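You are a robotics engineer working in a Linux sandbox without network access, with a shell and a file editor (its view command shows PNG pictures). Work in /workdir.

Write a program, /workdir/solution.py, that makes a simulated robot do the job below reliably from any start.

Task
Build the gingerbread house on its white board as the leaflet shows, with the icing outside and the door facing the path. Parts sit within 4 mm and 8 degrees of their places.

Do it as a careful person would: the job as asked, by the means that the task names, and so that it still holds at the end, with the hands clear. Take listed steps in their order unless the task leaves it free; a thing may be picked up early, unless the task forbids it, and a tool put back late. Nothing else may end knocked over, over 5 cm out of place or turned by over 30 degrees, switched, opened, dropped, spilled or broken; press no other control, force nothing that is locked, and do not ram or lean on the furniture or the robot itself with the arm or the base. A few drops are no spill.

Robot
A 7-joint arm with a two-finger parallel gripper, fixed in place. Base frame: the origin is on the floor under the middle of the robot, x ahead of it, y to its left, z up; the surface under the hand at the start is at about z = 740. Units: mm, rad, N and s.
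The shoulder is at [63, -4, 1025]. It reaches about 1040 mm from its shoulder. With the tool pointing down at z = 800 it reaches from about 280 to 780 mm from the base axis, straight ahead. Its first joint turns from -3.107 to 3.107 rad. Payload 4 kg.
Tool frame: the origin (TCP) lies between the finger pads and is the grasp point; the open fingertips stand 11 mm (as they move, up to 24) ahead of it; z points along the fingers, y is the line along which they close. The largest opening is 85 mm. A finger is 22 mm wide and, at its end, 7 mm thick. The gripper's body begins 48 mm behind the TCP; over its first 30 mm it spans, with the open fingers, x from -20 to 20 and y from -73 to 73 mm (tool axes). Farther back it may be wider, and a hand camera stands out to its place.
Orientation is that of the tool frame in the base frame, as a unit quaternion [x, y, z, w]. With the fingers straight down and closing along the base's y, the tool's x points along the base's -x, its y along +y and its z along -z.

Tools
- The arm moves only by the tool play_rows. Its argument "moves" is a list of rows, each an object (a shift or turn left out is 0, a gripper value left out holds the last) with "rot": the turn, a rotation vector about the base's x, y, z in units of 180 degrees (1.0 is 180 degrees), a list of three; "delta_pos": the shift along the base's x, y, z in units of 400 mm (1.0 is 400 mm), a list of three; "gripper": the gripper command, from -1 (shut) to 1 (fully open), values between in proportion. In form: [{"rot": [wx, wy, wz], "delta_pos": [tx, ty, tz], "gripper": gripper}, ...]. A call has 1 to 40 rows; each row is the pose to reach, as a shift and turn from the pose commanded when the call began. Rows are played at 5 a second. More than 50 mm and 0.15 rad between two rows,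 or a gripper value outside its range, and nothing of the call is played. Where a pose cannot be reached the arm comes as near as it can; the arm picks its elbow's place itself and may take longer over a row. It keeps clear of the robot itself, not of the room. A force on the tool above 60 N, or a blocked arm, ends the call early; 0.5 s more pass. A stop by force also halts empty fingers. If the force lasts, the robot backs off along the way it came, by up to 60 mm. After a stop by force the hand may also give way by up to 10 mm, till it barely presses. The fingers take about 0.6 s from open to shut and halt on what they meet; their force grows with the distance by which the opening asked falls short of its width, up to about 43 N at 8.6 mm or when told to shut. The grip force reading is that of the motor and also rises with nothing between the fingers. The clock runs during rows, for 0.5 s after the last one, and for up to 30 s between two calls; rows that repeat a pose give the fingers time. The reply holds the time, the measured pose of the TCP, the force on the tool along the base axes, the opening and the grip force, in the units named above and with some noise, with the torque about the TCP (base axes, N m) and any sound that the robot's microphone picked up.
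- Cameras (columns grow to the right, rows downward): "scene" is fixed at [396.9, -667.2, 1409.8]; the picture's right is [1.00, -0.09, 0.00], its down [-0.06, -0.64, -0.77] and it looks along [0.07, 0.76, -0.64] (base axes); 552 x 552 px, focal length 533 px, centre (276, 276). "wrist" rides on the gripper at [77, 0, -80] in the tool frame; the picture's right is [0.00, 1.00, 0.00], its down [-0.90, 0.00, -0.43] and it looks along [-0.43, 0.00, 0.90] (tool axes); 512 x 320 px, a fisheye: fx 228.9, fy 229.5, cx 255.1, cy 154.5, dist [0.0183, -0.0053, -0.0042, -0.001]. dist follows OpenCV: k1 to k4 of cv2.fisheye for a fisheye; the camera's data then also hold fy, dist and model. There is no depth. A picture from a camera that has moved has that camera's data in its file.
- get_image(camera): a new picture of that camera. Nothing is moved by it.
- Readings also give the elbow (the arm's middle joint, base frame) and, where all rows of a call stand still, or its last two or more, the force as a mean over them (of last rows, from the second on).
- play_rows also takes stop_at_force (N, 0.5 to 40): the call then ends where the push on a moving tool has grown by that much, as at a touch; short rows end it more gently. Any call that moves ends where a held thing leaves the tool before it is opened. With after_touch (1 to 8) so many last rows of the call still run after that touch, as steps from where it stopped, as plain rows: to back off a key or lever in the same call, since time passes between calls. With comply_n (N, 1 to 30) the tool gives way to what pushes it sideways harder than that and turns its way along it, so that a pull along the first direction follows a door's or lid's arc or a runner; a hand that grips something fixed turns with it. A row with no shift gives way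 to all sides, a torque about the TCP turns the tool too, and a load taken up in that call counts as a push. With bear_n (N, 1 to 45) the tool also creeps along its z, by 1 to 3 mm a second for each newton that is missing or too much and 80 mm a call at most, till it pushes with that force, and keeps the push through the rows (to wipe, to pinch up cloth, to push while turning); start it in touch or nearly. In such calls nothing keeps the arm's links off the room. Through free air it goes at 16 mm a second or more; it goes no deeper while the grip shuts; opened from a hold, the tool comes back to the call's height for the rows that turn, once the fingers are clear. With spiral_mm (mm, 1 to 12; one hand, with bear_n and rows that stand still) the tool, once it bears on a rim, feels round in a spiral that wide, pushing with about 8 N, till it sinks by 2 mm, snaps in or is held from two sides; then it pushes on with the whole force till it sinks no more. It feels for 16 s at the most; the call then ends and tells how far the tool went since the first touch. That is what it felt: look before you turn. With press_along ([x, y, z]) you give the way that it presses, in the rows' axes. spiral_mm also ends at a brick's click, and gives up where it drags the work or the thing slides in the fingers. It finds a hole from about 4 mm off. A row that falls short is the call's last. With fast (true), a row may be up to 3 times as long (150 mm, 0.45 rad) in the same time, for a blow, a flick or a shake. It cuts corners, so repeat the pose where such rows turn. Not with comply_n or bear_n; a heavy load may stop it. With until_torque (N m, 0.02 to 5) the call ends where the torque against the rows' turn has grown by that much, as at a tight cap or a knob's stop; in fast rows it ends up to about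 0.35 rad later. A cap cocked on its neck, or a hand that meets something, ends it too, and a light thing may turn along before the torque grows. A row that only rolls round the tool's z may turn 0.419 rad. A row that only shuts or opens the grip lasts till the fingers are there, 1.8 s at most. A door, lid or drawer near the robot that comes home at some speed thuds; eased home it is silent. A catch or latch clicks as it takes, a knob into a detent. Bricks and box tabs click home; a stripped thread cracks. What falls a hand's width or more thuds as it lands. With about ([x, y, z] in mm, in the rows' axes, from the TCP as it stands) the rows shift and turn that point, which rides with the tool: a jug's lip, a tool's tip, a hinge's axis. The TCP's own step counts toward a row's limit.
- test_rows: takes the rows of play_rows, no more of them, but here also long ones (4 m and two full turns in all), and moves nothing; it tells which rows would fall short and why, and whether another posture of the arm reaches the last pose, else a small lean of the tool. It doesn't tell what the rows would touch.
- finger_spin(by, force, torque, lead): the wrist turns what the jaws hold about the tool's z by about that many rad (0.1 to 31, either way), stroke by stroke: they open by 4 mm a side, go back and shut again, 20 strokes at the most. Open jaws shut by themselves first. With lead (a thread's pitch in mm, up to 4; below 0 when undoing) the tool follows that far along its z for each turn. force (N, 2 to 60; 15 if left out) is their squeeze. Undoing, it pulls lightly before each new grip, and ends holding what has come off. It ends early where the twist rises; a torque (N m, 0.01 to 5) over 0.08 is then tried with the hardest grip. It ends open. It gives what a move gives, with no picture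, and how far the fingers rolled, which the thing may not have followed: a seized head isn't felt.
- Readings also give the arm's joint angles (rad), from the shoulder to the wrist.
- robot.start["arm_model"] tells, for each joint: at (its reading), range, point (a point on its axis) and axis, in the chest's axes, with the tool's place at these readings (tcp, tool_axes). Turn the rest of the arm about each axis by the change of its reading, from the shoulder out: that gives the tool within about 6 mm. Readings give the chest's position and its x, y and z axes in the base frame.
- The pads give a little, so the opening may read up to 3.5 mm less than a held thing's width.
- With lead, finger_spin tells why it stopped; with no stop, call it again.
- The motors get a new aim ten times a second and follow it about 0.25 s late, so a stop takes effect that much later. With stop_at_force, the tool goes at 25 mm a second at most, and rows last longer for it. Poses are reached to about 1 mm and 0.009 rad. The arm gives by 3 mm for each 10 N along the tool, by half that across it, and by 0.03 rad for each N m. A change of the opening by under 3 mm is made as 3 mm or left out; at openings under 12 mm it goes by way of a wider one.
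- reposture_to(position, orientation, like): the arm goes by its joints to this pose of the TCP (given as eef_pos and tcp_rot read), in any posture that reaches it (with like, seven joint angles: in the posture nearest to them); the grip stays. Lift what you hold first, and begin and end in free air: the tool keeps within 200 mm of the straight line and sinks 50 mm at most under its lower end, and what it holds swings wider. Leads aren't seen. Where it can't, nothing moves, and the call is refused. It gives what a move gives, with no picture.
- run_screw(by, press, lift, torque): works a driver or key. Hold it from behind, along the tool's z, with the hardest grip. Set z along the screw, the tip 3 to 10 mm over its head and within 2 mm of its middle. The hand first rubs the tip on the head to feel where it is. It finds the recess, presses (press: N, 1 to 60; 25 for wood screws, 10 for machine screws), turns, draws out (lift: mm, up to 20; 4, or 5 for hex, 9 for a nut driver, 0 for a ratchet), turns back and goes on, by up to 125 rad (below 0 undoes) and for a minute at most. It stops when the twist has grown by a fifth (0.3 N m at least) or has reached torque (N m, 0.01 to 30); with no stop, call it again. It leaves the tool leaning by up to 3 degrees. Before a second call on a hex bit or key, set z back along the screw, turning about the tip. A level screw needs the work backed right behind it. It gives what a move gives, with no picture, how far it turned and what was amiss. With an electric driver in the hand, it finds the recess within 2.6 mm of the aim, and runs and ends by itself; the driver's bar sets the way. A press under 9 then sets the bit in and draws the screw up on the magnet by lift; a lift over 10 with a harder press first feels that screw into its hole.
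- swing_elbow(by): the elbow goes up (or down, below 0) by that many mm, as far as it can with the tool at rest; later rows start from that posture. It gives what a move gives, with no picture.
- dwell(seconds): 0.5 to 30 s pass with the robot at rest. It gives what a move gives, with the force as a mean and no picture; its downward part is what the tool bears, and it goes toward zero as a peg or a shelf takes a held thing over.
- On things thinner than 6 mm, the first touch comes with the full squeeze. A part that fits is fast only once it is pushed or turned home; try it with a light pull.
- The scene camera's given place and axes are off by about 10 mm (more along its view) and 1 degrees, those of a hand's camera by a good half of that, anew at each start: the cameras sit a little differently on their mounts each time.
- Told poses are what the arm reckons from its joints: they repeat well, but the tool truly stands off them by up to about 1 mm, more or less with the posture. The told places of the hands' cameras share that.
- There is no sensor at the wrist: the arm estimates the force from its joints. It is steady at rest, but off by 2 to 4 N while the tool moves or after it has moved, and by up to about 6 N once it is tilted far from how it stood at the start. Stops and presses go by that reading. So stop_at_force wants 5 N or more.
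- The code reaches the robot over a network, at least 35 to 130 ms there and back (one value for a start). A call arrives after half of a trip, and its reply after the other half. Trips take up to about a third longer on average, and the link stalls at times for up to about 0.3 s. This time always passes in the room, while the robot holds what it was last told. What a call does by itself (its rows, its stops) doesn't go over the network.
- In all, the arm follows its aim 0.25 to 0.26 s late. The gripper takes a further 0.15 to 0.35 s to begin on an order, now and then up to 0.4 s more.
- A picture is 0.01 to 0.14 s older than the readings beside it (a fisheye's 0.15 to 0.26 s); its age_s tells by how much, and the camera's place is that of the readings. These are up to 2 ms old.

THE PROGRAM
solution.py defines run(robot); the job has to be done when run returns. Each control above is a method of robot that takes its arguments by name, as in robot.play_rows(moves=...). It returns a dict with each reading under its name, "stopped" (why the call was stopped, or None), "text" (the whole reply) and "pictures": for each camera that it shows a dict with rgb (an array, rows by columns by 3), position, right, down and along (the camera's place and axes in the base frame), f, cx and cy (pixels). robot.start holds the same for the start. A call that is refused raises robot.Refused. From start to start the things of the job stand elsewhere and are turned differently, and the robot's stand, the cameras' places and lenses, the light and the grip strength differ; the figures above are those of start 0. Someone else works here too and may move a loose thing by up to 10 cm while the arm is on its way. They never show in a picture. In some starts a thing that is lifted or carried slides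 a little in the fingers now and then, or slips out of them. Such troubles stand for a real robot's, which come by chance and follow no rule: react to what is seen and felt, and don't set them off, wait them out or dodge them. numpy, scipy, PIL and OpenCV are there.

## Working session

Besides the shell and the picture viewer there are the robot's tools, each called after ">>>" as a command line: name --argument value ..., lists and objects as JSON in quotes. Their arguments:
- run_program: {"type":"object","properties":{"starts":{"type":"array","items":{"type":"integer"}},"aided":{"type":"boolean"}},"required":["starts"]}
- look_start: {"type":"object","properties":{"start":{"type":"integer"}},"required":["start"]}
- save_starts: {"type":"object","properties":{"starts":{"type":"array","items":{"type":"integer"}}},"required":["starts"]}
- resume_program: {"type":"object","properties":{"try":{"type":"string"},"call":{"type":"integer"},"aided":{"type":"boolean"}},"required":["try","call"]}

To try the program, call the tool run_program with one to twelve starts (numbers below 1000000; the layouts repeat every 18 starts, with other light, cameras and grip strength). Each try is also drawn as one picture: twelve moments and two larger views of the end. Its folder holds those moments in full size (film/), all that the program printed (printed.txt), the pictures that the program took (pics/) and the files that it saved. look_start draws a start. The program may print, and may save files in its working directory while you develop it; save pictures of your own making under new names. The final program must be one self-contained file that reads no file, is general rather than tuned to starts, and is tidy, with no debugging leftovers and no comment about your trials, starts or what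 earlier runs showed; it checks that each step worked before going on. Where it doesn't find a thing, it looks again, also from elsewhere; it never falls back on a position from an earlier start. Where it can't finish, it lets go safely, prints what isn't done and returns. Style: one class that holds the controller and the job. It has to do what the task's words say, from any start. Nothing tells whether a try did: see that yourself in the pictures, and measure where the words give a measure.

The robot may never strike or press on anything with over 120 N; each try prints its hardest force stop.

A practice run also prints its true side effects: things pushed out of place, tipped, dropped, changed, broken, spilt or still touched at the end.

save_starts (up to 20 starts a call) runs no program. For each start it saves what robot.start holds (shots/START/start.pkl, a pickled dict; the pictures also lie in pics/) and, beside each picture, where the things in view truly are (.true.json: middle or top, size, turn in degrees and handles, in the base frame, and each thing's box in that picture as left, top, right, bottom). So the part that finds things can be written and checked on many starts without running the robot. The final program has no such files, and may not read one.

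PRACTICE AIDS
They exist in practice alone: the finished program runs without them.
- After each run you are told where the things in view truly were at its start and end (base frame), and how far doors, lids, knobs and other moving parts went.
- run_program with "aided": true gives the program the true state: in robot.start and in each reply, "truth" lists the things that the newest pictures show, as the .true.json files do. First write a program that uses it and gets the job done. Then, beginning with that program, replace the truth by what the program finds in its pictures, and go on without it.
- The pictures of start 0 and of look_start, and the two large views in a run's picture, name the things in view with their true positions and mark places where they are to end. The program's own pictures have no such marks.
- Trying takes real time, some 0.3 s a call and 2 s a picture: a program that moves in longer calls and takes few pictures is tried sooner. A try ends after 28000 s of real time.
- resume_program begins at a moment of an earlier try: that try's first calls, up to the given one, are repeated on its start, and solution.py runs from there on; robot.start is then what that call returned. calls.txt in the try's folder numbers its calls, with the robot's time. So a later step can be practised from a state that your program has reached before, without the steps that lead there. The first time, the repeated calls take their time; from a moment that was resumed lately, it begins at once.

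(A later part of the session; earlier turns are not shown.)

```bash
cd /workdir && sed -n 1,520p ginger.py
```

```text
"""Builds the gingerbread house of the leaflet on its slotted board."""
import contextlib
import functools
import itertools
from types import SimpleNamespace

import cv2
import numpy as np
from scipy.ndimage import gaussian_filter1d
from scipy.spatial import ConvexHull
from scipy.spatial.transform import Rotation

TABLE = 740.0
VERTICAL = np.array([0.0, 0.0, 1.0])
SHOULDER = np.array([60.0, 0.0, 1025.0])
UPPER_ARM, FOREARM, HAND = 420.7, 314.5, 309.5
FINGERTIP, LIFT, PINCH = 24.0, 28.0, 32.0
ROOMY, TIGHT = 5.0, 0.3
SHORTEST_SPAN, LONGEST_SPAN, FULL_SPAN = 265.0, 727.0, 734.5
PLAIN, WHITE, GINGER, WOOD, RED, GREEN, DARK, INK, BRIGHT, HIDDEN = range(10)
TINTS = np.array([[0.92, 0.92, 0.92], [1.0, 1.0, 1.0], [0.7, 0.42, 0.22], [1.05, 0.87, 0.6], [0.7, 0.2, 0.25],
                  [0.2, 0.4, 0.2], [0.3, 0.3, 0.3], [0.5, 0.35, 0.3], [1.12, 1.15, 1.17], [0.2, 0.2, 0.2]])
SURVEY = [(600, 70), (600, -230), (560, 380)]
ASTRAY = [2, 0, 2, 0, 3, 0]
FLAT_SLIDE = np.array([1, 0, 1, 0, 1, 0])
SPREADS = {"roof": [8, 8, 4, 3, 3, 5], "chimney": [8, 8, 0.05, 0.1, 0.1, 5]}
SURE = {"board": 0.6, "rack": 0.7, "tray": 0.6, "leaflet": 0.45}


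def pose(x=0.0, y=0.0, z=0.0, roll=0.0, pitch=0.0, yaw=0.0):
    """A 4x4 pose from millimetres and degrees about the fixed x, y and z axes."""
    result = np.eye(4)
    result[:3, :3] = Rotation.from_euler("xyz", [roll, pitch, yaw], degrees=True).as_matrix()
    result[:3, 3] = x, y, z
    return result


def nudge(step):
    """A 4x4 pose from a shift and a rotation vector."""
    result = pose(*step[:3])
    result[:3, :3] = Rotation.from_rotvec(step[3:]).as_matrix()
    return result


def offset(start, end):
    """The shift and rotation vector from one pose to another, in the first one's axes."""
    change = np.linalg.inv(start) @ end
    return np.r_[change[:3, 3], Rotation.from_matrix(change[:3, :3]).as_rotvec()]


def placed(frame, points):
    return points @ frame[:3, :3].T + frame[:3, 3]


def way_up(frame):
    """The way in which a part comes off its seat: along its own z, or straight up if it lies."""
    return frame[:3, 2] if frame[2, 2] > 0.7 else VERTICAL


def above(frame, height):
    return pose(*way_up(frame) * height) @ frame


def rise(seat, frame):
    return (frame - seat)[:3, 3] @ way_up(seat)


def levelled(frame, height):
    return pose(*frame[:2, 3], height, yaw=np.degrees(np.arctan2(frame[1, 0], frame[0, 0])))


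def resting(body, turn, height):
    """The pose of a shape that is turned in some way, with its middle over the origin and its underside at a height."""
    return pose(*-placed(turn, body.centre)[:2], height - placed(turn, body.corners)[:, 2].min()) @ turn


def unit(vectors):
    return vectors / (np.linalg.norm(vectors, axis=-1, keepdims=True) + 1e-12)


def box(xs, ys, zs):
    return list(itertools.product(xs, ys, zs))


def upright(outline, ys=(-3.5, 3.5)):
    return [(x, y, z) for x, z in outline for y in ys]


def level(outline, zs):
    return [(x, y, z) for x, y in outline for z in zs]


def arc(x, y, radius, start=0, end=360, count=13, squash=1.0):
    angles = np.radians(np.linspace(start, end, count))
    return list(zip(x + radius * np.cos(angles), y + squash * radius * np.sin(angles)))


def turned(profile, count=17):
    return [point for radius, z in profile for point in level(arc(0, 0, radius, count=count), [z])]


def mirrored(outline):
    return outline + [(-x, z) for x, z in reversed(outline)]


def dots_along(corners, spacing):
    """Evenly spread points on a polyline, with their tangents."""
    rows = []
    for start, end in zip(np.array(corners[:-1], float), np.array(corners[1:], float)):
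        count = max(1, round(np.linalg.norm(end - start) / spacing))
        rows += [np.r_[start + (end - start) * (k + 0.5) / count, unit(end - start)] for k in range(count)]
    return rows


def shape(pieces, icing=(), spacing=4.0):
    """A body of convex coloured pieces: its planes, surface points, edges and icing lines."""
    planes, cloud, edges, skins = [], [], [], {}
    for colour, corners in pieces:
        hull = ConvexHull(np.array(corners, float))
        planes.append(np.unique(hull.equations.round(5) + 0.0, axis=0))
        for face, (triangle, others) in enumerate(zip(hull.simplices, hull.neighbors)):
            points = hull.points[triangle]
            count = int(np.linalg.norm(points - np.roll(points, 1, 0), axis=1).max() / spacing) + 1
            shares = np.array([(i, j, count - i - j) for i in range(count + 1) for j in range(count + 1 - i)])
            cloud += list(shares @ points / count)
            area = np.linalg.norm(np.cross(points[1] - points[0], points[2] - points[0]))
            skins.setdefault(colour, []).append((area, points))
            for k, other in enumerate(others):
                if other > face and hull.equations[face, :3] @ hull.equations[other, :3] < 0.999:
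                    edges += dots_along(np.delete(points, k, 0), spacing)
    cloud, edges = np.array(cloud), np.array(edges)
    cloud = cloud[np.unique((cloud / [spacing, spacing, spacing]).round(), axis=0, return_index=True)[1]]
    edges = edges[np.unique(edges[:, :3].round(), axis=0, return_index=True)[1]]
    corners = np.vstack([corners for _, corners in pieces])
    centre = (corners.min(0) + corners.max(0)) / 2
    counts = [len(group) for group in planes]
    chance, probes = np.random.default_rng(0), []
    for areas, triangles in (map(np.array, zip(*skin)) for skin in skins.values()):
        chosen = triangles[chance.choice(len(areas), 70, p=areas / areas.sum())]
        probes.append(np.einsum("nk,nkj->nj", chance.dirichlet([1, 1, 1], 70), chosen))
    tinted = dict(zip(skins, probes)).get(GINGER, probes[0])
    rim = edges[chance.choice(len(edges), 120), :3]
    probes.append(rim + 8 * unit((rim - centre) / np.ptp(corners, axis=0)))
    return SimpleNamespace(
        planes=np.vstack(planes), owner=np.repeat(np.arange(len(counts)), counts),
        starts=np.cumsum([0] + counts[:-1]), colours=np.array([colour for colour, _ in pieces]),
        corners=corners, cloud=np.vstack([cloud, corners]), edges=edges, probes=np.vstack(probes), tinted=tinted,
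        icing=np.array([dot for line in icing for dot in dots_along(line, spacing)]).reshape(-1, 6),
        centre=centre, radius=np.linalg.norm(corners - centre, axis=1).max())


def tab(half):
    return GINGER, box((-half, half), (-3.5, 3.5), (0, -8)) + box((2 - half, half - 2), (-1.5, 1.5), [-10])


def piped(outline):
    return upright(outline, [-3.9])


def gable_shape(door):
    pieces = [(GINGER, upright(mirrored([(55, 0), (55, 65), (0, 111.15)]))), tab(30)]
    peg = upright([(28.3, 0), (28.3, 9), (30.7, 12), (41.9, 12), (44.3, 9), (44.3, 0)])
    pieces += [(GINGER, placed(pose(z=111.15, pitch=40, yaw=yaw), np.array(peg))) for yaw in (0, 180)]
    icing = [piped(mirrored([(51, 3), (51, 62.5), (0.01, 105.5)]))]
    if door:
        doorway = [(15.5, 2)] + arc(0, 35.2, 15.5, 0, 180, 9) + [(-15.5, 2)]
        return shape(pieces + [(RED, upright(doorway, (-3.7, -3)))], icing + [piped(doorway)])
    frame = mirrored([(0.01, 37.5), (14, 37.5), (14, 65.5), (0.01, 65.5)])
    return shape(pieces + [(HIDDEN, box((-12, 12), (-3.6, 3.6), (40, 64)))], icing + [piped(frame)])


def wall_shape():
    windows = [(WHITE, box((x - 12.5, x + 12.5), (-4, -3), (16.5, 41.5))) for x in (-22.5, 22.5)]
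    scallops = [piped(arc(x, 58, 7.5, 200, 340, 5)) for x in np.arange(-37.5, 38, 15)]
    return shape([(GINGER, box((-49, 49), (-3.5, 3.5), (0, 63))), tab(24)] + windows, scallops)


def tree_shape():
    tiers = [mirrored(side) for side in ([(22, 0), (9.4, 23)], [(18, 23), (7, 44)], [(13, 44), (0, 66)])]
    painted = [mirrored(side)
               for side in ([(19.4, 1.5), (7.7, 23)], [(15.4, 24.5), (5.3, 44)], [(10.4, 45.5), (0, 63)])]
    return shape([(GINGER, upright(tier)) for tier in tiers] + [tab(8)]
                 + [(GREEN, upright(tier, (-3.8, -3))) for tier in painted], spacing=3)


def roof_shape():
    pieces = [(GINGER, box(xs, (-44, top), (0, 7)))
              for xs, top in (((-70, -9.8), 43.6), ((-9.8, 9.8), 35.5), ((9.8, 70), 43.6))]
    pieces += [(DARK, box((x - 4.6, x + 4.6), (-1.15, 16.65), (-0.1, 7.1))) for x in (-53.5, 53.5)]
    pieces.append((RED, turned([(9.2, 7), (9.2, 15), (8, 19.5), (4.6, 23), (0.5, 24)])))
    rows = {31: np.arange(-60, 61, 15), 13.6: (-37.5, -22.5, 22.5, 37.5), -3.4: (-30, -15, 15, 30),
            -16.6: np.arange(-52.5, 53, 15), -30.6: np.arange(-60, 61, 15)}
    return shape(pieces, [level(arc(x, y, 7.5, 205, 335, 4), [7.4]) for y, xs in rows.items() for x in xs])


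def chimney_shape():
    pieces = [(WHITE, box((-17.6, 17.6), (-9.1, 9.1), (50.7, 54.6))),
              (GINGER, box((-17, 17), (-8, 8), (20.5, 50.5))),
              (GINGER, upright(mirrored([(4, 0), (6, 2), (6, 20.5)]), (-8, 8)))]
    pieces += [(GINGER, upright([(6 * s, 20.5), (17 * s, 11.5), (17 * s, 20.5)], (-8, 8))) for s in (-1, 1)]
    return shape(pieces, [upright([(-15, z), (15, z)], [y]) for z in (30, 40) for y in (-8.4, 8.4)], spacing=3)


def stick_shape():
    ball = turned(arc(0, 61.5, 8.5, -80, 80, 7))
    return shape([(RED, ball), (WHITE, turned([(3.5, 0), (5, 1.5), (5, 55)]))], spacing=3)


def board_shape():
    slots = [(0, 71.3, 30.5, 3.9), (0, -35.3, 30.5, 3.9), (51.4, 18, 3.9, 24.6), (-51.4, 18, 3.9, 24.6),
             (98.6, -54.7, 8.5, 3.9), (-98.6, -54.7, 8.5, 3.9)]
    pieces = [(BRIGHT, box((-130, 130), (-100, 100), (-20, 0))),
              (RED, box((-130.3, 130.3), (-100.3, 100.3), (-16, -4)))]
    pieces += [(DARK, box((x - a, x + a), (y - b, y + b), (-1, 0.05))) for x, y, a, b in slots]
    pieces += [(DARK, level(arc(x, -79.7, 5.35), (-1, 0.05))) for x in (-35.9, 35.9)]
    pieces += [(GINGER, level(arc(0, y, 11, count=17, squash=0.67), (-0.2, 0.3))) for y in (-53, -71, -89)]
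    return shape(pieces, spacing=6)


def fingertip(gap):
    """How far the fingertips stand ahead of the TCP at an opening."""
    return FINGERTIP - 57 * (1 - np.sqrt(1 - ((gap / 2 - 5) / 57) ** 2))


def hand_shape(gap, fingers_only=False):
    """The gripper at an opening, with its camera and the wrist, in tool axes."""
    half, tip = gap / 2, fingertip(gap)
    pieces = [box((-20, 20), (-75, 75), (-78, -48)),
              box((-38, 38), (-45, 45), [-100]) + box((-22, 22), (-70, 70), [-78]),
              turned([(47, -100), (47, -HAND - 46)], 9),
              box((66, 102), (-14, 14), (-120, -80)) + box([38], (-14, 14), (-132, -103)),
              box((-57, -30), (-20, 20), (-128, -84)), box((0, 83), (-47, 47), (-166, -138))]
    for s in (-1, 1):
        pieces.append(box((-11, 11), (s * half, s * (half + 7)), (tip, tip - 37.5))
                      + box((-11, 11), [s * (half + 14)], (tip - 6.5, tip - 37.5)))
        pieces.append(box((-14, 14), (s * (half + 2), s * (half + 15)), [tip - 28])
                      + box((-20, 20), (s * (half + 4), s * (half + 37 - 0.13 * gap)), [tip - 44])
                      + box((-20, 20), (s * 8, s * (64 + 0.13 * gap)), [-65]))
    return shape([(HIDDEN, piece) for piece in (pieces[:1] + pieces[6:] if fingers_only else pieces)], spacing=40)


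def cast(body, origin, rays):
    """Where rays first meet a shape: distance, colour and surface normal, all in the shape's axes."""
    distance, colour, normal = np.full(len(rays), np.inf), np.zeros(len(rays), int), np.zeros((len(rays), 3))
    middle = body.centre - origin
    close = np.flatnonzero(middle @ middle - (unit(rays) @ middle) ** 2 < body.radius ** 2 + 1)
    slope = rays[close] @ body.planes[:, :3].T + 1e-12
    reach = -(body.planes[:, :3] @ origin + body.planes[:, 3]) / slope
    inward = np.where(slope < 0, reach, -np.inf)
    enter = np.maximum.reduceat(inward, body.starts, axis=1)
    leave = np.minimum.reduceat(np.where(slope > 0, reach, np.inf), body.starts, axis=1)
    enter[(enter > leave) | (enter < 0)] = np.inf
    piece = enter.argmin(1)
    distance[close], colour[close] = enter.min(1), body.colours[piece]
    normal[close] = body.planes[np.where(body.owner == piece[:, None], inward, -np.inf).argmax(1), :3]
    return distance, colour, normal


def leaflet_shape():
    """The leaflet leans back from its lower edge; its brown pictures tell where it stands."""
    pictures = [(96, 52, 25, 24), (-95, 58, 24, 22), (-40, 235, 10, 11), (55, 232, 17, 12), (147, 232, 19, 14),
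                (-147, 138, 17, 16), (-50, 112, 25, 10), (50, 137, 19, 16), (150, 137, 19, 16)]
    pieces = [(WHITE, box((-210, 210), (0, 3), (0, 297)))]
    pieces += [(INK, box((x - a, x + a), (-0.3, 1), (z - b, z + b))) for x, z, a, b in pictures]
    return shape([(colour, placed(pose(roll=-27), np.array(corners))) for colour, corners in pieces], spacing=12)


def rack_shape(half_width):
    return shape([(WOOD, box((-half_width, half_width), (-150, 150), (-16, 0)))], spacing=8)


def gap_to(body, points):
    """How near the points come to a shape, negative if one is inside."""
    low, high = body.corners.min(0) - 40, body.corners.max(0) + 40
    points = points[((points > low) & (points < high)).all(1)]
    sides = points @ body.planes[:, :3].T + body.planes[:, 3]
    return np.maximum.reduceat(sides, body.starts, axis=1).min(initial=40.0)


def wrist_of(tool):
    return tool[:3, 3] - HAND * tool[:3, 2] - SHOULDER


def arm_joints(tool):
    """Joint angles for a tool pose with the elbow up, or None where the arm can't get there."""
    wrist = wrist_of(tool)
    span = np.linalg.norm(wrist)
    if not SHORTEST_SPAN < span < FULL_SPAN:
        return None
    elbow = np.arccos((span ** 2 - UPPER_ARM ** 2 - FOREARM ** 2) / (2 * UPPER_ARM * FOREARM))
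    turn = np.arctan2(wrist[1], wrist[0])
    lean = np.arccos(wrist[2] / span) - np.arcsin(FOREARM * np.sin(elbow) / span)
    rest = Rotation.from_euler("ZY", [turn, lean + elbow]).as_matrix().T @ tool[:3, :3] * [-1, -1, 1]
    joints = np.array([turn, lean, 0, elbow, -np.arctan2(rest[1, 2], rest[0, 2]), np.arccos(rest[2, 2]),
                       -np.arctan2(rest[2, 1], -rest[2, 0])])
    return joints if abs(turn) < 1.6 and abs(joints[4]) < 2.8 and joints[5] < 2.04 else None


def tool_poses(joints):
    """The tool's poses for rows of joint angles."""
    upper = Rotation.from_euler("ZY", joints[:, :2])
    lower = upper * Rotation.from_euler("ZY", joints[:, 2:4] * [-1, 1])
    axes = (lower * Rotation.from_euler("ZYZ", joints[:, 4:] * [-1, 1, -1])).as_matrix() * [-1, -1, 1]
    poses = np.tile(np.eye(4), (len(joints), 1, 1))
    poses[:, :3, :3] = axes
    poses[:, :3, 3] = (SHOULDER + upper.apply([0, 0, UPPER_ARM]) + lower.apply([0, 0, FOREARM])
                       + HAND * axes[:, :, 2])
    return poses


def strain(tool):
    """How awkward a tool pose is for the arm: 0 is easy, infinite is out of reach."""
    joints = arm_joints(tool)
    if (joints is None or np.linalg.norm(wrist_of(tool)) > LONGEST_SPAN
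            or abs(joints[4]) > 2.3 or not 0.15 < joints[5] < 1.98 or abs(joints[6]) > 2.85):
        return np.inf
    excess = [0.75 - joints[3], joints[3] - 2.2, joints[5] - 1.75, 0.5 - joints[5], abs(joints[6]) - 2.5]
    return 60 * np.maximum(excess, 0).sum()


def straight(start, end, step, turn=6.3):
    """Poses on the straight way from one pose to another, some mm or degrees apart, the first one left out."""
    change = offset(start, end)
    count = int(max(np.linalg.norm(change[:3]) / step, np.degrees(np.linalg.norm(change[3:])) / turn)) + 1
    return [start @ nudge(change * k / count) for k in range(1, count + 1)]


def swing(stations, fineness=1):
    """Poses on the way through these joint angles, a row apart or some times finer."""
    poses = []
    for start, end in zip(stations[:-1], stations[1:]):
        rough = tool_poses(np.linspace(start, end, 9))
        steps = np.array([offset(a, b) for a, b in zip(rough[:-1], rough[1:])])
        count = int(8 * max(np.linalg.norm(steps[:, :3], axis=1).max() / 32,
                            np.linalg.norm(steps[:, 3:], axis=1).max() / 0.12)) + 1
        poses += list(tool_poses(np.linspace(start, end, count * fineness + 1)[1:]))
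        poses.append(poses[-1])
    return poses


def raised(tool, height):
    """A tool pose lifted by some height, and pointed outward where the arm would be too short for that."""
    lifted = pose(z=height) @ tool
    outward = Rotation.from_rotvec(unit(np.cross(wrist_of(tool), VERTICAL)) * np.radians(0.5)).as_matrix()
    for _ in range(80):
        joints = arm_joints(lifted)
        if np.linalg.norm(wrist_of(lifted)) > LONGEST_SPAN or (joints is not None and joints[5] > 1.95):
            lifted[:3, :3] = outward @ lifted[:3, :3]
    return lifted


def ramp(values, low, high):
    return np.clip((values - low) / (high - low), 0, 1)


def likenesses(rgb):
    """For each pixel of a white-balanced picture, how much it looks like each of the colours."""
    red, green, blue = np.moveaxis(np.log(cv2.GaussianBlur(rgb, (0, 0), 0.7) + 0.03), 2, 0)
    hue, strength = np.degrees(np.arctan2(green - blue, red - green)), np.hypot(red - green, green - blue)
    maps = np.zeros(rgb.shape[:2] + (HIDDEN + 1,), np.float32)
    tinted, grey = ramp(strength, 0.1, 0.25), ramp(strength, 0.3, 0.15)
    woody = ramp(hue, 49, 54) * ramp(strength, 0.68, 0.55)
    maps[..., WOOD] = tinted * woody * ramp(hue, 80, 70)
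    maps[..., GINGER] = tinted * (1 - woody) * ramp(hue, 20, 32) * ramp(hue, 70, 60) * ramp(red, -1.2, -0.7)
    maps[..., RED] = ramp(strength, 0.15, 0.4) * ramp(np.abs(hue), 30, 18)
    maps[..., GREEN] = tinted * ramp(hue, 68, 85)
    maps[..., WHITE] = grey * ramp(green, -0.6, -0.2)
    maps[..., BRIGHT] = maps[..., WHITE] * (0.6 + 0.4 * ramp(green, 0.0, 0.12))
    maps[..., DARK] = ramp(cv2.morphologyEx(green, cv2.MORPH_BLACKHAT, np.ones((17, 17))), 0.15, 0.6)
    maps[..., INK] = ramp(green, -0.1, -0.5) * ramp(strength, 0.04, 0.15)
    return maps


def project(picture, points):
    """Pixels of points in the base frame; far outside the picture for those that the lens doesn't see."""
    local = placed(np.linalg.inv(picture.told @ picture.eye.local), points)
    side = np.hypot(local[..., 0], local[..., 1]) + 1e-9
    angle = np.arctan2(side, local[..., 2])
    if picture.dist is None:
        radius = np.tan(np.minimum(angle, 1.4))
    else:
        radius = np.where(angle > 1.3, 9, angle * np.polyval(picture.dist, angle ** 2))
    return local[..., :2] * (radius / side)[..., None] * picture.focal + picture.centre


def sight(picture, pixels):
    """The camera's place and the rays through some pixels, in the base frame."""
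    flat = (pixels - picture.centre) / picture.focal
    radius = np.linalg.norm(flat, axis=1)
    angle = np.arctan(radius)
    for _ in range(0 if picture.dist is None else 4):
        angle = radius / np.polyval(picture.dist, np.minimum(angle, 1.4) ** 2)
    frame = picture.told @ picture.eye.local
    return frame[:3, 3], np.c_[unit(flat) * np.sin(angle)[:, None], np.cos(angle)] @ frame[:3, :3].T


def in_view(picture, pixels, border=3):
    inside = ((pixels >= border) & (pixels <= np.array(picture.rgb.shape[1::-1]) - 1 - border)).all(-1)
    return inside & (picture.dist is None or np.linalg.norm(pixels - picture.centre, axis=-1) < 243)


def sampled(image, pixels):
    """An image's values at a table of pixels."""
    return cv2.remap(image, pixels.astype(np.float32), None, cv2.INTER_CUBIC, borderMode=cv2.BORDER_REPLICATE)


def edge_frames(middle, half_length, half_width):
    """Frames on the edges of a plate round its middle: x along the edge, y into the plate."""
    halves = half_length, half_width
    return [middle @ pose(yaw=90 * k) @ pose(share * halves[k % 2], -halves[1 - k % 2])
            for k in range(4) for share in (-0.72, -0.33, 0.33, 0.72)]


def near(first, second, distance, angle):
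    change = offset(first, second)
    return np.linalg.norm(change[:3]) < distance and np.linalg.norm(change[3:]) < np.radians(angle)


DOWN = pose(pitch=180)
CAMERA = pose(77, 0, -80, roll=-25.48, yaw=90)
ROOF = pose(z=111.15, roll=40) @ pose(y=-44.05)

# The leaflet's steps: the part, its places on the board, and the side step that keeps it off its neighbours.
STEPS = [("window gable", [pose(0, 71.3, yaw=180)], 0),
         ("wall", [pose(51.4, 17.7, yaw=90), pose(-51.4, 17.7, yaw=-90)], 5),
         ("door gable", [pose(0, -35.4)], 6),
         ("roof", [pose(0, 18, yaw=90) @ ROOF, pose(0, 18, yaw=-90) @ ROOF], 0),
         ("chimney", [pose(0, 18, 94.7)], 0),
         ("tree", [pose(98.6, -54.7), pose(-98.6, -54.7)], 0),
         ("stick", [pose(35.9, -79.7, -10), pose(-35.9, -79.7, -10)], 0)]

# How each kind of part is handled, in mm and degrees.
# pivots: grasp points (x, z, price); yaws: ways of gripping; turns: ways of sitting in its place;
# gap, grip: the opening before and while it is held; depth: of the fingertips beyond the grasp point;
# foot: how deep it goes in; hover: how high the hand waits over it; spare: how far it may slide in the fingers;
# play, slack: spreads of its pose in a slot and in the fingers; upsets: wrong poses that it can rest in;
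# rims: grasps for when it lies (y, z, axis to close along, width, depth); edges: where a finger may get under it;
# stands, lies: how it can be set down loose.
ASKEW = [pose(z=6), pose(7, 0, 6.5, pitch=-8), pose(-7, 0, 6.5, pitch=8)]
PLATE = dict(yaws=(0, 180), turns=(0,), width=7, gap=26, grip=0, depth=12, foot=10, hover=45, spare=12, stands=[],
             play=[0.4, 0.4, 0.2, 0.8, 0.2, 0.3], slack=[0.7, 0.3, 0.3, 0.3, 0.5, 0.3])
GABLE = dict(PLATE, pivots=[(0, 90, 0)], rims=[(0, 91.5, 0, 79.6, 2.3)],
             upsets=[pose(roll=6.8), pose(roll=-6.8)] + ASKEW, edges=edge_frames(pose(z=32.5, roll=90), 55, 32.5))
KINDS = {
    "window gable": GABLE,
    "door gable": GABLE,
    "wall": dict(PLATE, gap=22, hover=40, upsets=ASKEW, rims=[(0, 26.5, 2, 73, 2.3)],
                 pivots=[(0, 50, 0), (0, 59, 10), (22, 57, 14), (-22, 57, 14), (33, 57, 20), (-33, 57, 20)],
                 stands=[pose(pitch=90), pose(pitch=-90)], edges=edge_frames(pose(z=31.5, roll=90), 49, 31.5)),
    "tree": dict(PLATE, pivots=[(0, 46, 0)], upsets=[pose(z=6)], rims=[(0, 23.3, 0, 36, 2.3)],
                 edges=edge_frames(pose(z=34, roll=90), 10, 16)),
    "roof": dict(pivots=[(0, 19.5, 0)], yaws=range(0, 360, 30), turns=(0,), width=18.4, gap=44, grip=13.5, depth=10,
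                 foot=12, hover=35, spare=4, play=[0.8, 0.8, 0.5, 1, 0.5, 0.5], slack=[1.5, 1.5, 1.5, 3, 3, 4],
                 upsets=[pose(z=6)], rims=[(-4.25, 3.5, 1, 79.5, 1.5)], stands=[pose()],
                 lies=[pose(roll=159.5), pose(roll=-159.5)], edges=edge_frames(pose(z=3.5), 70, 44)),
    "chimney": dict(pivots=[(0, 48, 0)], yaws=(0, 90, 180, 270), turns=(0, 180), width=19, gap=44, grip=0, depth=10,
                    foot=24, hover=35, spare=6, play=[1, 1.5, 0.5, 2, 2, 3], slack=[1, 0.5, 0.3, 1, 1, 1],
                    upsets=[pose(z=9), pose(z=18)], rims=[(0, 40, 0, 35, 6.5), (0, 40, 1, 18, 10)], stands=[pose()]),
    "stick": dict(pivots=[(0, 61.5, 0)], yaws=range(0, 360, 30), turns=range(0, 360, 30), width=17, gap=40, grip=13,
                  depth=9, foot=10, hover=35, spare=4, play=[0.4, 0.4, 0.2, 1.5, 1.5, 0],
                  slack=[0.4, 0.4, 0.3, 0.4, 0.4, 0], rims=[(0, 36, 0, 11, 5)], stands=[],
                  upsets=[pose(roll=6 + yaw % 60 / 5, yaw=yaw) @ pose(yaw=-yaw) for yaw in range(0, 360, 30)])}


class HouseBuilder:
    """Keeps a model of the table up to date from pictures, and moves the parts to their places."""

    def __init__(self, robot):
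        self.robot = robot
        self.hand = SimpleNamespace(name="hand", parent=None, local=None)
        self.pinch = SimpleNamespace(name="pinch", number=None, local=np.eye(4))
        self.eyes = {name: SimpleNamespace(name=name, local=np.eye(4), white=None) for name in ("scene", "wrist")}
        self.bias, self.opening, self.picture = np.zeros(3), 85.0, None
        self.things, self.origins, self.hand_shapes = [], {}, {}
        self.note(robot.start)
        self.board = self.add("board", board_shape(), BRIGHT, height=20, shifted=False)
        self.rack = self.add("rack", rack_shape(85), WOOD, height=16, shifted=False)
        self.tray = self.add("tray", rack_shape(90), WOOD, height=16)
        self.holders = self.tray, self.rack, self.board
        self.leaflet = self.add("leaflet", leaflet_shape(), WHITE, height=0)
        self.add("window gable", gable_shape(False), GINGER, self.rack, pose(0, 120))
        self.add("door gable", gable_shape(True), GINGER, self.rack, pose(0, 60))
        for y in (-60, 0):
            self.add("wall", wall_shape(), GINGER, self.rack, pose(0, y))
        for x in (-42, 42):
            self.add("tree", tree_shape(), GINGER, self.rack, pose(x, -120))
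        self.roofs = [self.add("roof", roof_shape(), GINGER, height=16) for _ in range(2)]
        self.chimney = self.add("chimney", chimney_shape(), GINGER, height=0)
        for x in (-60, 60):
            self.add("stick", stick_shape(), RED, self.tray, pose(x, 125, -10))
        self.parts = [thing for thing in self.things if thing.name in KINDS]

    # The model of the table

    def add(self, name, body, colour, parent=None, seat=None, **traits):
        """A thing's pose is local to its parent. A part has a seat there, and an anchor from which it is fitted."""
        thing = SimpleNamespace(name=name, number=len(self.things), shape=body, colour=colour, parent=parent,
                                local=seat, seat=seat, anchor=seat, lost=None, tumbled=False, sided=name != "stick",
                                **{"edges": [], "lies": [pose(roll=90), pose(roll=-90)], **KINDS.get(name, {})},
                                **traits)
        self.things.append(thing)
        return thing

    def where(self, thing, picture=None):
        """A thing's pose in the base frame, now or at the time of a picture; None if it isn't known."""
        if thing is None:
            return np.eye(4)
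        if thing is self.hand and picture is not None:
            return picture.tool @ np.diag([1, 1 - self.pinch.local[1, 3] / 100, 1, 1])
        frame = self.where(thing.parent, picture)
        return None if frame is None or thing.local is None else frame @ thing.local

    def settle(self, part, holder, seat):
        """Notes that a part rests at a seat of a holder, or of the table."""
        if holder is self.tray and part.name == "roof":
            holder, seat = None, self.tray.local @ seat
        part.parent, part.local, part.seat, part.anchor = holder, seat, seat, seat

    def misplaced(self, part):
        change = offset(part.seat, part.anchor)
```

```bash
cd /workdir && sed -n 520,960p ginger.py
```

```text
        change = offset(part.seat, part.anchor)
        return change[2] > 3.5 or np.linalg.norm(change[3:5]) > np.radians(3)

    def family(self, thing):
        return [thing] + [kin for other in self.things if other.parent is thing for kin in self.family(other)]

    def held(self):
        return next((part for part in self.parts if part.parent is self.hand), None)

    def hand_at(self, gap, fingers_only=False):
        key = int(round(gap)), fingers_only
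        if key not in self.hand_shapes:
            self.hand_shapes[key] = hand_shape(*key)
        return self.hand_shapes[key]

    def obstacles(self, *left_out):
        return np.vstack([np.zeros((0, 3))] + [
            placed(self.where(thing), thing.shape.cloud) for thing in self.things
            if self.where(thing) is not None and thing.parent is not self.hand and thing not in left_out])

    def clearance(self, part):
        """How far a loose part is from the table or the nearest other thing, negative if it is inside."""
        points = placed(part.local, part.shape.cloud)
        return min(points[:, 2].min() - TABLE,
                   *(gap_to(thing.shape, placed(np.linalg.inv(self.where(thing)), points)) for thing in self.things
                     if thing is not part and self.where(thing) is not None))

    def bodies(self, tool, gap, load):
        return [(self.hand_at(gap), tool)] + ([(load.shape, tool @ load.local)] if load else [])

    def underside(self, tool, gap, load):
        return min(placed(frame, body.corners)[:, 2].min() for body, frame in self.bodies(tool, gap, load))

    def room(self, tool, points, gap, load=None):
        """The least distance of the hand, and of a part that it holds, from the table and the points."""
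        gaps = [gap_to(body, placed(np.linalg.inv(frame), points)) for body, frame in self.bodies(tool, gap, load)]
        return min(self.underside(tool, gap, load) - TABLE, *gaps)

    # Seeing

    def look(self, camera="wrist"):
        return self.develop(camera, self.robot.get_image(camera=camera)["pictures"][camera])

    def develop(self, camera, data):
        told = pose(*data["position"])
        told[:3, :3] = Rotation.from_matrix(np.array([data["right"], data["down"], data["along"]]).T).as_matrix()
        if camera == "wrist":
            tool = told @ np.linalg.inv(CAMERA)
            self.bias += 0.4 * (tool - self.hand.local)[:3, 3]
            self.hand.local = tool
        picture = SimpleNamespace(
            eye=self.eyes[camera], told=told, tool=self.hand.local, gap=self.reply["finger_gap"],
            rgb=np.asarray(data["rgb"], np.float32), centre=np.array([data["cx"], data["cy"]]),
            focal=np.array([data["f"], data.get("fy", data["f"])]),
            dist=np.r_[np.array(data["dist"])[::-1], 1] if "dist" in data else None)
        if picture.eye.white is None:
            pixels = project(picture, np.array(box(np.arange(380, 760, 8), np.arange(-300, 440, 8), [TABLE])))
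            colours = sampled(picture.rgb, pixels[in_view(picture, pixels)][None])[0]
            picture.eye.white = np.median(colours[colours[:, 2] >= np.median(colours[:, 2])], axis=0)
        picture.rgb = picture.rgb / picture.eye.white
        picture.maps = likenesses(picture.rgb)
        return picture

    def expect(self, picture, pixels, only=None):
        """What some pixels should show: distance, colour, surface normal and the thing's number."""
        origin, rays = sight(picture, pixels)
        distance = (TABLE - origin[2]) / np.minimum(rays[:, 2], -1e-3)
        colour, owner = np.full(len(rays), PLAIN), np.full(len(rays), -1)
        normal = np.tile(VERTICAL, (len(rays), 1))
        bodies = [(thing.number, thing.shape, self.where(thing, picture)) for thing in only or self.things]
        if only is None:
            bodies.append((-1, self.hand_at(picture.gap, picture.eye.name == "wrist"), picture.tool))
        for number, body, frame in bodies:
            if frame is not None:
                inverse = np.linalg.inv(frame)
                hit = cast(body, placed(inverse, origin), rays @ inverse[:3, :3].T)
                nearer = hit[0] < distance
                distance[nearer], colour[nearer], owner[nearer] = hit[0][nearer], hit[1][nearer], number
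                normal[nearer] = hit[2][nearer] @ frame[:3, :3].T
        return SimpleNamespace(distance=distance, colour=colour, normal=normal, owner=owner,
                               points=origin + rays * distance[:, None])

    def marks(self, picture, things, reach):
        """Dots on the things' visible edges and icing lines, each with the picture's answer across it."""
        dots, owners, icing = [], [], []
        for thing in things:
            frame, own = self.where(thing, picture), np.vstack([thing.shape.edges, thing.shape.icing])
            dots.append(np.c_[placed(frame, own[:, :3]), own[:, 3:] @ frame[:3, :3].T])
            owners += [thing.number] * len(own)
            icing += [False] * len(thing.shape.edges) + [True] * len(thing.shape.icing)
        dots, owners, icing = np.vstack(dots), np.array(owners), np.array(icing)
        pixels = project(picture, dots[:, :3])
        dots, owners, icing, pixels = (a[in_view(picture, pixels, 5)] for a in (dots, owners, icing, pixels))
        along = (project(picture, dots[:, :3] + dots[:, 3:] * 0.01) - pixels) / 0.01
        across = unit(along)[:, ::-1] * [1, -1]
        rays = dots[:, :3] - (picture.told @ picture.eye.local)[:3, 3]
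        distance = np.linalg.norm(rays, axis=1)
        grain = distance / picture.focal[0]
        seen = self.expect(picture, np.vstack([pixels + across * s for s in (-1.3, -0.02, 0.02, 1.3)]))
        depth, colour, normal = (np.array(np.split(a, 4)) for a in (seen.distance, seen.colour, seen.normal))
        same = colour[:-1] == colour[1:]
        even = same & ((normal[:-1] * normal[1:]).sum(2) > 0.85)
        border, crease = same[0] & ~same[1] & same[2], even[0] & same[1] & ~even[1] & even[2] & ~icing
        facing = np.abs((normal[1] * unit(rays)).sum(1)) > 0.3
        keep = np.flatnonzero(
            (np.abs(depth[1:3] - distance).min(0) < np.where(icing, 3, 1)) & (colour != HIDDEN).all(0)
            & (np.linalg.norm(along, axis=1) * grain > 0.25) & np.where(icing, facing, border | crease))
        if not len(keep):
            return None
        faint = (np.isin(colour[1:3], (WHITE, PLAIN, BRIGHT)).all(0) & ~icing
                 & ((colour[1:3] == WHITE).any(0) | crease))
        points, owners, icing, pixels, across, grain, crease, faint = (
            a[keep] for a in (dots[:, :3], owners, icing, pixels, across, grain, crease, faint))
        steps = np.arange(-reach - 3, reach + 3.01, 0.5)
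        line = pixels[:, None] + across[:, None] * steps[:, None]
        profile = sum(sampled(picture.rgb, line + across[:, None, ::-1] * [s, -s]) for s in (-0.8, 0, 0.8)) / 3
        slope = gaussian_filter1d(profile, 1.4, axis=1, order=1) * 2
        contrast = unit(TINTS[colour[2, keep]] - TINTS[colour[1, keep]])
        answer = np.where(crease[:, None], np.linalg.norm(slope, axis=2), (slope * contrast[:, None]).sum(2))
        halves = np.clip(2.4 / grain, 2, 6).astype(int)
        for half in set(halves[icing]):
            lines = icing & (halves == half)
            climb = gaussian_filter1d(profile[lines, :, 2], half / 2, order=1) * 2
            answer[lines] = np.sqrt(np.roll(climb, half, 1).clip(0) * np.roll(-climb, -half, 1).clip(0))
        answer = (answer.clip(0) * in_view(picture, line, 1))[:, 4:-4]
        before, top, after = answer[:, :-2], answer[:, 1:-1], answer[:, 2:]
        peak = (top > before) & (top >= after) & (top > 0.015)
        return SimpleNamespace(
            picture=picture, points=points, owners=owners, pixels=pixels, across=across, icing=icing,
            trust=np.where(faint, 0.15, np.where(crease, 0.3, 1.0)), leeway=np.maximum(1, 0.6 / grain),
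            spot=steps[5:-5] + 0.25 * (before - after) / np.where(peak, before - 2 * top + after, -1),
            merit=peak * top ** 3 / (top ** 2 + 0.04 ** 2) / (answer.max(1, keepdims=True) + 1e-9))

    def levers(self, marks, item):
        """How far each mark moves across itself, in pixels, for a step in each freedom of a thing or camera."""
        pull = np.stack([((project(marks.picture, marks.points + 0.01 * axis) - marks.pixels) * marks.across).sum(1)
                         for axis in np.eye(3)], 1) / 0.01
        if item is self.pinch:
            frame = marks.picture.tool
            sign = (marks.owners == self.held().number) * ((frame[:3, 3] - marks.points) @ frame[:3, 1]) / 100
        elif item.name in self.eyes:
            frame, sign = marks.picture.told @ item.local, np.full(len(pull), -1.0 * (marks.picture.eye is item))
        else:
            frame = self.where(item, marks.picture)
            sign = 1.0 * np.isin(marks.owners, [kin.number for kin in self.family(item)])
        turn = np.cross(marks.points - frame[:3, 3], pull)
        return np.c_[pull @ frame[:3, :3], turn @ frame[:3, :3]] * sign[:, None]

    def fit(self, pictures, free, reaches=(6, 3, 2)):
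        """Moves things and cameras till their edges meet those in the pictures.

        Each entry of free is a thing or camera with the spreads of its six freedoms, in mm and degrees.
        Returns, for each, the share of its marks that was met; 0 where too few are in view.
        """
        spreads = np.concatenate([np.r_[spread[:3], np.radians(spread[3:])] for _, spread in free]) + 1e-6
        origins = [item.local for item, _ in free]
        numbers = {kin.number for item, _ in free for kin in self.family(item) if item.name not in self.eyes}
        if free[0][0].name in self.eyes:
            numbers |= {thing.number for thing in self.things if thing is not self.leaflet}
        things = [thing for thing in self.things if thing.number in numbers and self.where(thing) is not None]
        for reach in reaches:
            found = [marks for marks in (self.marks(picture, things, reach) for picture in pictures) if marks]
            if not found:
                return [0.0] * len(free)
            levers = np.block([[self.levers(marks, item) for item, _ in free] for marks in found]) * spreads
            spot, merit, trust, leeway = (np.concatenate([getattr(marks, key) for marks in found])
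                                          for key in ("spot", "merit", "trust", "leeway"))
            drift = np.concatenate([offset(origin, item.local) for origin, (item, _) in zip(origins, free)]) / spreads
            change = np.zeros(len(spreads))
            for width in np.geomspace(reach * 0.7, max(0.45, reach / 6), 10):
                share = merit * np.exp(-0.5 * ((spot - (levers @ change)[:, None]) / width) ** 2)
                share /= share.sum(1, keepdims=True) + 0.15
                weight = share.sum(1) * trust / max(width, 0.6) ** 2
                aim = (share * spot).sum(1) / (share.sum(1) + 1e-9)
                change = np.linalg.solve(levers.T @ (levers * weight[:, None]) + np.eye(len(spreads)),
                                         levers.T @ (weight * aim) - drift)
            for (item, _), step in zip(free, (change * spreads).reshape(-1, 6)):
                item.local = item.local @ nudge(step)
        met = (merit * (np.abs(spot - (levers @ change)[:, None]) < leeway[:, None])).max(1) > 0.2
        return [met @ (trust * own) / max(trust @ own, 15) for own in levers.reshape(len(met), -1, 6).any(2).T]

    def probe(self, picture, thing, alone):
        """Points that should show the thing's colours, or lie just beside it, with their colours and weights."""
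        family = self.family(thing)
        points = np.vstack([placed(self.where(kin, picture), kin.shape.probes[::1 if kin is thing else 3])
                            for kin in family])
        pixels = project(picture, points)
        seen = self.expect(picture, pixels, family if alone else None)
        own = np.isin(seen.owner, [kin.number for kin in family])
        beside = ~own & (seen.colour != thing.colour) & (thing.colour != WHITE)
        keep = (own | beside) & (seen.colour != HIDDEN) & (alone | in_view(picture, pixels))
        points, colours = np.where(own[:, None], seen.points, points)[keep], np.where(own, seen.colour, PLAIN)[keep]
        weights = np.bincount(colours, minlength=1)[colours] ** -0.5
        return points, colours, weights / (weights.sum() + 1e-9)

    def colour_maps(self, picture, thing):
        maps = picture.maps.copy()
        maps[..., PLAIN] = (1 - maps[..., thing.colour]) * (0.5 + 0.5 * maps[..., [WHITE, WOOD]].max(2))
        return maps

    def likeness(self, picture, thing):
        """How well the picture's colours bear out where the thing is thought to be, from 0 to 1."""
        points, colours, weights = self.probe(picture, thing, False)
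        column, row = project(picture, points).round().astype(int).T
        return self.colour_maps(picture, thing)[row, column, colours] @ weights * min((colours != PLAIN).sum() / 40, 1)

    def unexplained(self, picture, thing):
        """Colour maps in which to look for a thing, with what the other things account for toned down."""
        before, thing.local = thing.local, None
        maps = self.colour_maps(picture, thing)
        grid = np.stack(np.meshgrid(np.arange(0, maps.shape[1], 2.0), np.arange(0, maps.shape[0], 2.0)), -1)
        seen = self.expect(picture, grid.reshape(-1, 2))
        known = np.where(thing.tumbled & (seen.owner == self.leaflet.number), INK, seen.colour).reshape(grid.shape[:2])
        known = np.where(in_view(picture, grid, 0), known, HIDDEN).repeat(2, 0).repeat(2, 1)
        for colour in (GINGER, RED, GREEN, INK, WOOD):
            taken = np.isin(known, (GINGER, RED, INK, WOOD) if colour == INK else (colour, INK))
            maps[cv2.dilate(taken.astype(np.uint8), np.ones((3, 3))) > 0, colour] *= 0.3
        maps[known == HIDDEN] = 0.35
        thing.local = before
        return maps

    def candidates(self, picture, maps, thing, rest, centre, span, count):
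        """The poses, within a span of a centre, at which the thing best fits the picture's colours."""
        cell = np.clip(thing.shape.radius / 35, 2.5, 4)
        inner = (np.array(span) / cell).astype(int)
        border = int((thing.shape.radius + np.linalg.norm(thing.shape.centre) + 20) / cell)
        xs, ys = (centre[k] + cell * np.arange(-inner[k] - border, inner[k] + border + 1) for k in (0, 1))
        pixels, layers, found, apart = {}, {}, [], max(12, thing.shape.radius / 6)
        yaws = (-130, -50) if thing is self.leaflet else (0, 360)
        for yaw in np.arange(*yaws, min(np.degrees(11 / thing.shape.radius), 15)):
            thing.local = pose(centre[0], centre[1], yaw=yaw) @ rest
            score = np.zeros(2 * inner + 1, np.float32)
            for point, colour, weight in zip(*self.probe(picture, thing, True)):
                storey = round((point[2] - rest[2, 3]) / (2 * cell))
                if storey not in pixels:
                    plane = np.stack(np.broadcast_arrays(xs[:, None], ys, rest[2, 3] + storey * 2 * cell), -1)
                    pixels[storey] = project(picture, plane).astype(np.float32)
                if (storey, colour) not in layers:
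                    layers[storey, colour] = cv2.GaussianBlur(cv2.remap(
                        maps[..., colour], pixels[storey], None, cv2.INTER_LINEAR, borderValue=0.35), (0, 0), 0.6)
                i, j = np.clip(((point[:2] - centre[:2]) / cell).round().astype(int) + border, 0, 2 * border)
                score += np.float32(weight) * layers[storey, colour][i:i + score.shape[0], j:j + score.shape[1]]
            for _ in range(3):
                i, j = np.unravel_index(score.argmax(), score.shape)
                found.append((score[i, j], pose(xs[i + border], ys[j + border], yaw=yaw) @ rest))
                score[max(i - 8, 0):i + 9, max(j - 8, 0):j + 9] = 0
        best = []
        for _, frame in sorted(found, key=lambda entry: -entry[0]):
            if len(best) < count and not any(near(frame, other, apart, 23) for other in best):
                best.append(frame)
        return best

    def spread(self, thing):
        """How far a loose thing may be from where it is thought to be: it gets moved along what it rests on."""
        if thing.tumbled:
            up = np.abs(thing.local[2, :3])
            return np.r_[0.5 + 6 * np.sqrt(1.001 - up ** 2), 0.2 + 5 * up]
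        return SPREADS.get(thing.name, [8, 8, 1, 0.1, 0.1, 5])

    def support(self, pictures, part, others):
        """The share of a part's marks that the pictures bear out, of those that would tell other poses from its own."""
        motions, met, total = np.array([offset(part.anchor, other) for other in others]).T, 0, 0
        for marks in filter(None, (self.marks(picture, [part], 2) for picture in pictures)):
            weight = marks.trust * np.minimum((self.levers(marks, part) @ motions / 4) ** 2, 1).mean(1)
            met += weight @ (marks.merit * np.exp(-0.5 * (marks.spot / marks.leeway[:, None] / 0.8) ** 2)).max(1)
            total += weight.sum()
        return met / (total + 1) if total > (2 if part.parent is self.hand else 7) else np.nan

    def choose(self, pictures, part, others, spread, *extra):
        """Moves a part's anchor to one of some other poses, if the pictures clearly speak for that."""
        trials, before = [], [item.local for item, _ in extra]
        for start in [part.anchor] + others:
            part.local = start
            self.fit(pictures, [(part, np.hypot(spread, ASTRAY) if trials else spread), *extra],
                     (7, 4, 2) if part.name == "roof" else (5, 3, 2))
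            trials.append((self.support(pictures, part, others), part.local))
            for (item, _), local in zip(extra, before):
                item.local = local
            if not trials[0][0] < 0.6:
                break
        share, local = max(trials, key=lambda trial: np.nan_to_num(trial[0]))
        moved = share > max(trials[0][0] + 0.2, 0.42) and np.isfinite(trials[0][0])
        moved |= part.parent is self.hand and share > 0.55 and np.linalg.norm(offset(part.anchor, local)[[0, 2]]) > 2.5
        self.say("choose", part, [trial[0] for trial in trials], moved, offset(part.anchor, local))
        part.local = part.anchor = local if moved else part.anchor

    def review(self, pictures, part):
        """Finds how a part stands in its seat: it may lean, or not be right down."""
        self.choose(pictures, part, [part.seat @ upset for upset in [np.eye(4)] + part.upsets], part.play)
        if rise(part.seat, part.anchor) < -1.5:
            part.local = part.anchor = part.seat

    def present(self, part):
        """Tells whether the last picture, and one from the side, show a part at its seat."""
        pictures = [self.picture] + self.side_view()
        for other in self.family(part.parent)[1:]:
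            self.review(pictures, other)
        share, likeness = self.fit([self.picture], [(part, part.play)], (5, 3, 2))[0], self.likeness(self.picture, part)
        self.say("present", part, share, likeness, offset(part.seat, part.local))
        points, colours, _ = self.probe(self.picture, part, False)
        column, row = project(self.picture, points[colours == RED]).round().astype(int).T
        part.local = part.anchor
        if share + likeness > 1 and (part.name != "stick" or self.picture.maps[row, column, RED].sum() > 20):
            part.lost = None
        return part.lost is None

    def track(self, picture, thing, side=()):
        """Refines the pose of a loose thing and its parts; if the picture doesn't show it there, says so."""
        family = self.family(thing)
        before = [(kin.local, kin.anchor) for kin in family]
        if thing.name not in KINDS:
            thing.local = levelled(thing.local, (thing.local[2, 3] + TABLE + thing.height) / 2)
        share = self.fit([picture, *side], [(thing, self.spread(thing))], (8, 4, 2))[0]
        for part in family[1:] if share > 0.3 else []:
            anchor, upsets = part.anchor, [part.seat @ upset for upset in part.upsets]
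            if self.misplaced(part) or self.support([picture], part, upsets) < 0.35:
                self.review([picture], part)
            if part.anchor is not anchor:
                share = self.fit([picture], [(thing, self.spread(thing))], (4, 2))[0]
        likeness = max(self.likeness(view, thing) for view in (picture, *side))
        self.say("track", thing, share, likeness, offset(before[0][0], thing.local))
        outlined = share > 0.5 or (thing.tumbled and share + likeness > 1.2)
        if (outlined or likeness > 0.93) and (likeness > 0.35 or share > 0.85) and share + likeness > 1.05:
            return True
        for kin, poses in zip(family, before):
            kin.local, kin.anchor = poses
        return False

    def side_view(self):
        """A picture of the scene camera, lined up with the things on the table; none if that fails."""
        picture, eye = self.look("scene"), self.eyes["scene"]
        for spread, reaches in (([2, 2, 2, 0.1, 0.1, 0.1], (3, 2)), ([10, 10, 15, 1, 1, 1], (24, 14, 8, 4, 2, 2))):
            share = self.fit([picture], [(eye, spread)], reaches)[0]
            self.say("side", share, eye.local)
            if share > 0.62:
                return [picture]
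            eye.local = np.eye(4)
        return []

    def check_hold(self, part):
        """Finds how a part lies in the fingers; it may have slid, and swung if it is held off its middle."""
        fall, spread = unit(-self.picture.tool[2, :3] * [1, 0, 1]), np.array(part.grasp.slack)
        self.pinch.local = pose(y=0.33 * max(self.reply["gripper_force"], 0) ** (2 / 3))
        pinch, pads = (self.pinch, [0, 1, 0, 0, 0, 0]), part.grasp.pads
        if part.lifted:
            lever = np.cross(placed(part.anchor, part.shape.centre) - pads[:3, 3], fall)[1]
            slides = [pose(*fall * length) @ pads @ pose(pitch=turn) @ np.linalg.inv(pads) @ part.anchor
                      for length in (4, 8, 13, 19, 26) for turn in {0, 7 * np.sign(lever) * (abs(lever) > 15)}]
            before = np.linalg.inv(pads) @ part.anchor
            self.choose([self.picture] + self.side_view(), part, slides, spread + 0.5 * (spread > 0), pinch)
            slide = offset(pads, part.anchor @ np.linalg.inv(before))
            part.local = part.anchor = pads @ nudge(slide * (1 if part.name == "roof" else FLAT_SLIDE)) @ before
            spread[:3] = np.hypot(spread[:3] / 2, 1.5 * fall @ part.anchor[:3, :3])
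        self.fit([self.picture], [(part, spread), pinch], (7, 4, 2) if part.name == "roof" else (5, 3, 2))

    def check(self, loose):
        """Takes a picture; tells whether a held part is still held, and a loose thing still in its place."""
        self.picture, part = self.look(), self.held()
        if part and self.reply["finger_gap"] < part.grasp.width - 3.3:
            self.say("dropped", part)
            part.lost = placed(self.where(part), part.shape.centre)
            part.parent = part.local = None
            return False
        unclear = loose and (loose.tumbled or loose is self.chimney
                             or (self.probe(self.picture, loose, False)[1] != PLAIN).sum() < 40)
        found = loose is None or self.track(self.picture, loose, self.side_view() if unclear else [])
        if part:
            self.check_hold(part)
        return found

    def search(self, picture, thing, centre, span, doubt=1):
        """Looks for a loose thing in a picture, and puts it at the best place if that is sure."""
        before, trials, maps = thing.local, [], self.unexplained(picture, thing)
        for frame in self.candidates(picture, maps, thing, pose(z=TABLE + thing.height), centre, span, 6):
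            thing.local, spread = frame, self.spread(thing)
            spread[2] = max(spread[2], doubt)
            share = self.fit([picture], [(thing, spread)], (7, 4, 2))[0]
            points, colours, weights = self.probe(picture, thing, True)
            column, row = np.clip(project(picture, points).round().astype(int), 0, np.array(maps.shape[1::-1]) - 1).T
            likeness = np.where(in_view(picture, project(picture, points)), maps[row, column, colours], 0.35) @ weights
            trials.append((share, likeness, thing.local))
        share, likeness, frame = max(trials, key=lambda trial: trial[0] + trial[1])
        self.say("search", thing, share, likeness, frame)
        sure = min(share - SURE.get(thing.name, 0.6), likeness - 0.45) > max(0.6 - likeness, 0)
        thing.local = frame if sure else before
        return sure

    def say(self, *words):
        pass

    def hidden(self, part, camera):
        """The share of a part that other things hide from a camera."""
        points, behind = placed(self.where(part), part.shape.probes[::10]), False
        for thing in self.things:
            if thing is not part and self.where(thing) is not None:
                ends = placed(np.linalg.inv(self.where(thing)), np.vstack([camera[:3, 3], points]))
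                behind |= cast(thing.shape, ends[0], ends[1:] - ends[0])[0] < 1
        return np.mean(behind)

    def viewpoint(self, spot, height, roll=None, subject=None):
        """Takes the wrist camera to where it sees a spot on the table, and a part there, from some height."""
        options, roll = [], self.reply["joint angles"][6] if roll is None else roll
        for yaw, tilt in itertools.product(range(0, 360, 15), (0, -15, -30, 15)):
            tool = pose(yaw=yaw) @ pose(pitch=tilt) @ DOWN
            camera = tool @ CAMERA
            tool[:3, 3] = np.r_[spot[:2], TABLE] + camera[:3, 2] * height / camera[2, 2] - camera[:3, 3]
            if np.isfinite(strain(tool)) and (self.leaflet.local is not None or tool[0, 3] < 640):
                price = strain(tool) + 15 * abs(arm_joints(tool)[6] - roll) + abs(tilt + 10) / 2
                options.append((price + (150 * self.hidden(subject, tool @ CAMERA) if subject else 0), tool))
        points = self.obstacles()
        for _, tool in sorted(options, key=lambda option: option[0]):
            if self.room(tool, points, self.reply["finger_gap"], self.held()) > 30:
                return self.travel(tool)
        return False

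    def find(self, thing, doubt=1):
        """Looks for a loose thing that isn't where it was thought to be: near there first, then all over."""
        if thing.tumbled:
            return self.rummage(thing, placed(thing.local, thing.shape.centre))
        stack = [other for other in self.roofs + [self.tray]
                 if other.parent is None and other.local is not None and not other.tumbled]

        def views():
            if thing.local is not None:
                yield thing.local[:2, 3], 330
            yield from ((np.array(spot), 400) for spot in SURVEY)
            before = thing.local
            if self.search(self.look("scene"), thing, np.array(SURVEY[0]), (350, 550), 12):
                spot, thing.local = thing.local[:2, 3], before
                yield from ((spot, height) for height in (330, 250))

        for spot, height in views():
            self.viewpoint(spot, height)
            picture = self.look()
            group = [thing]
            if thing in stack:
                group = [other for other in stack if other is thing or not self.track(picture, other)]
            if thing in self.search_all(picture, group, spot, doubt):
                return picture
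            if thing.local is not None and self.track(picture, thing):
                return picture
```

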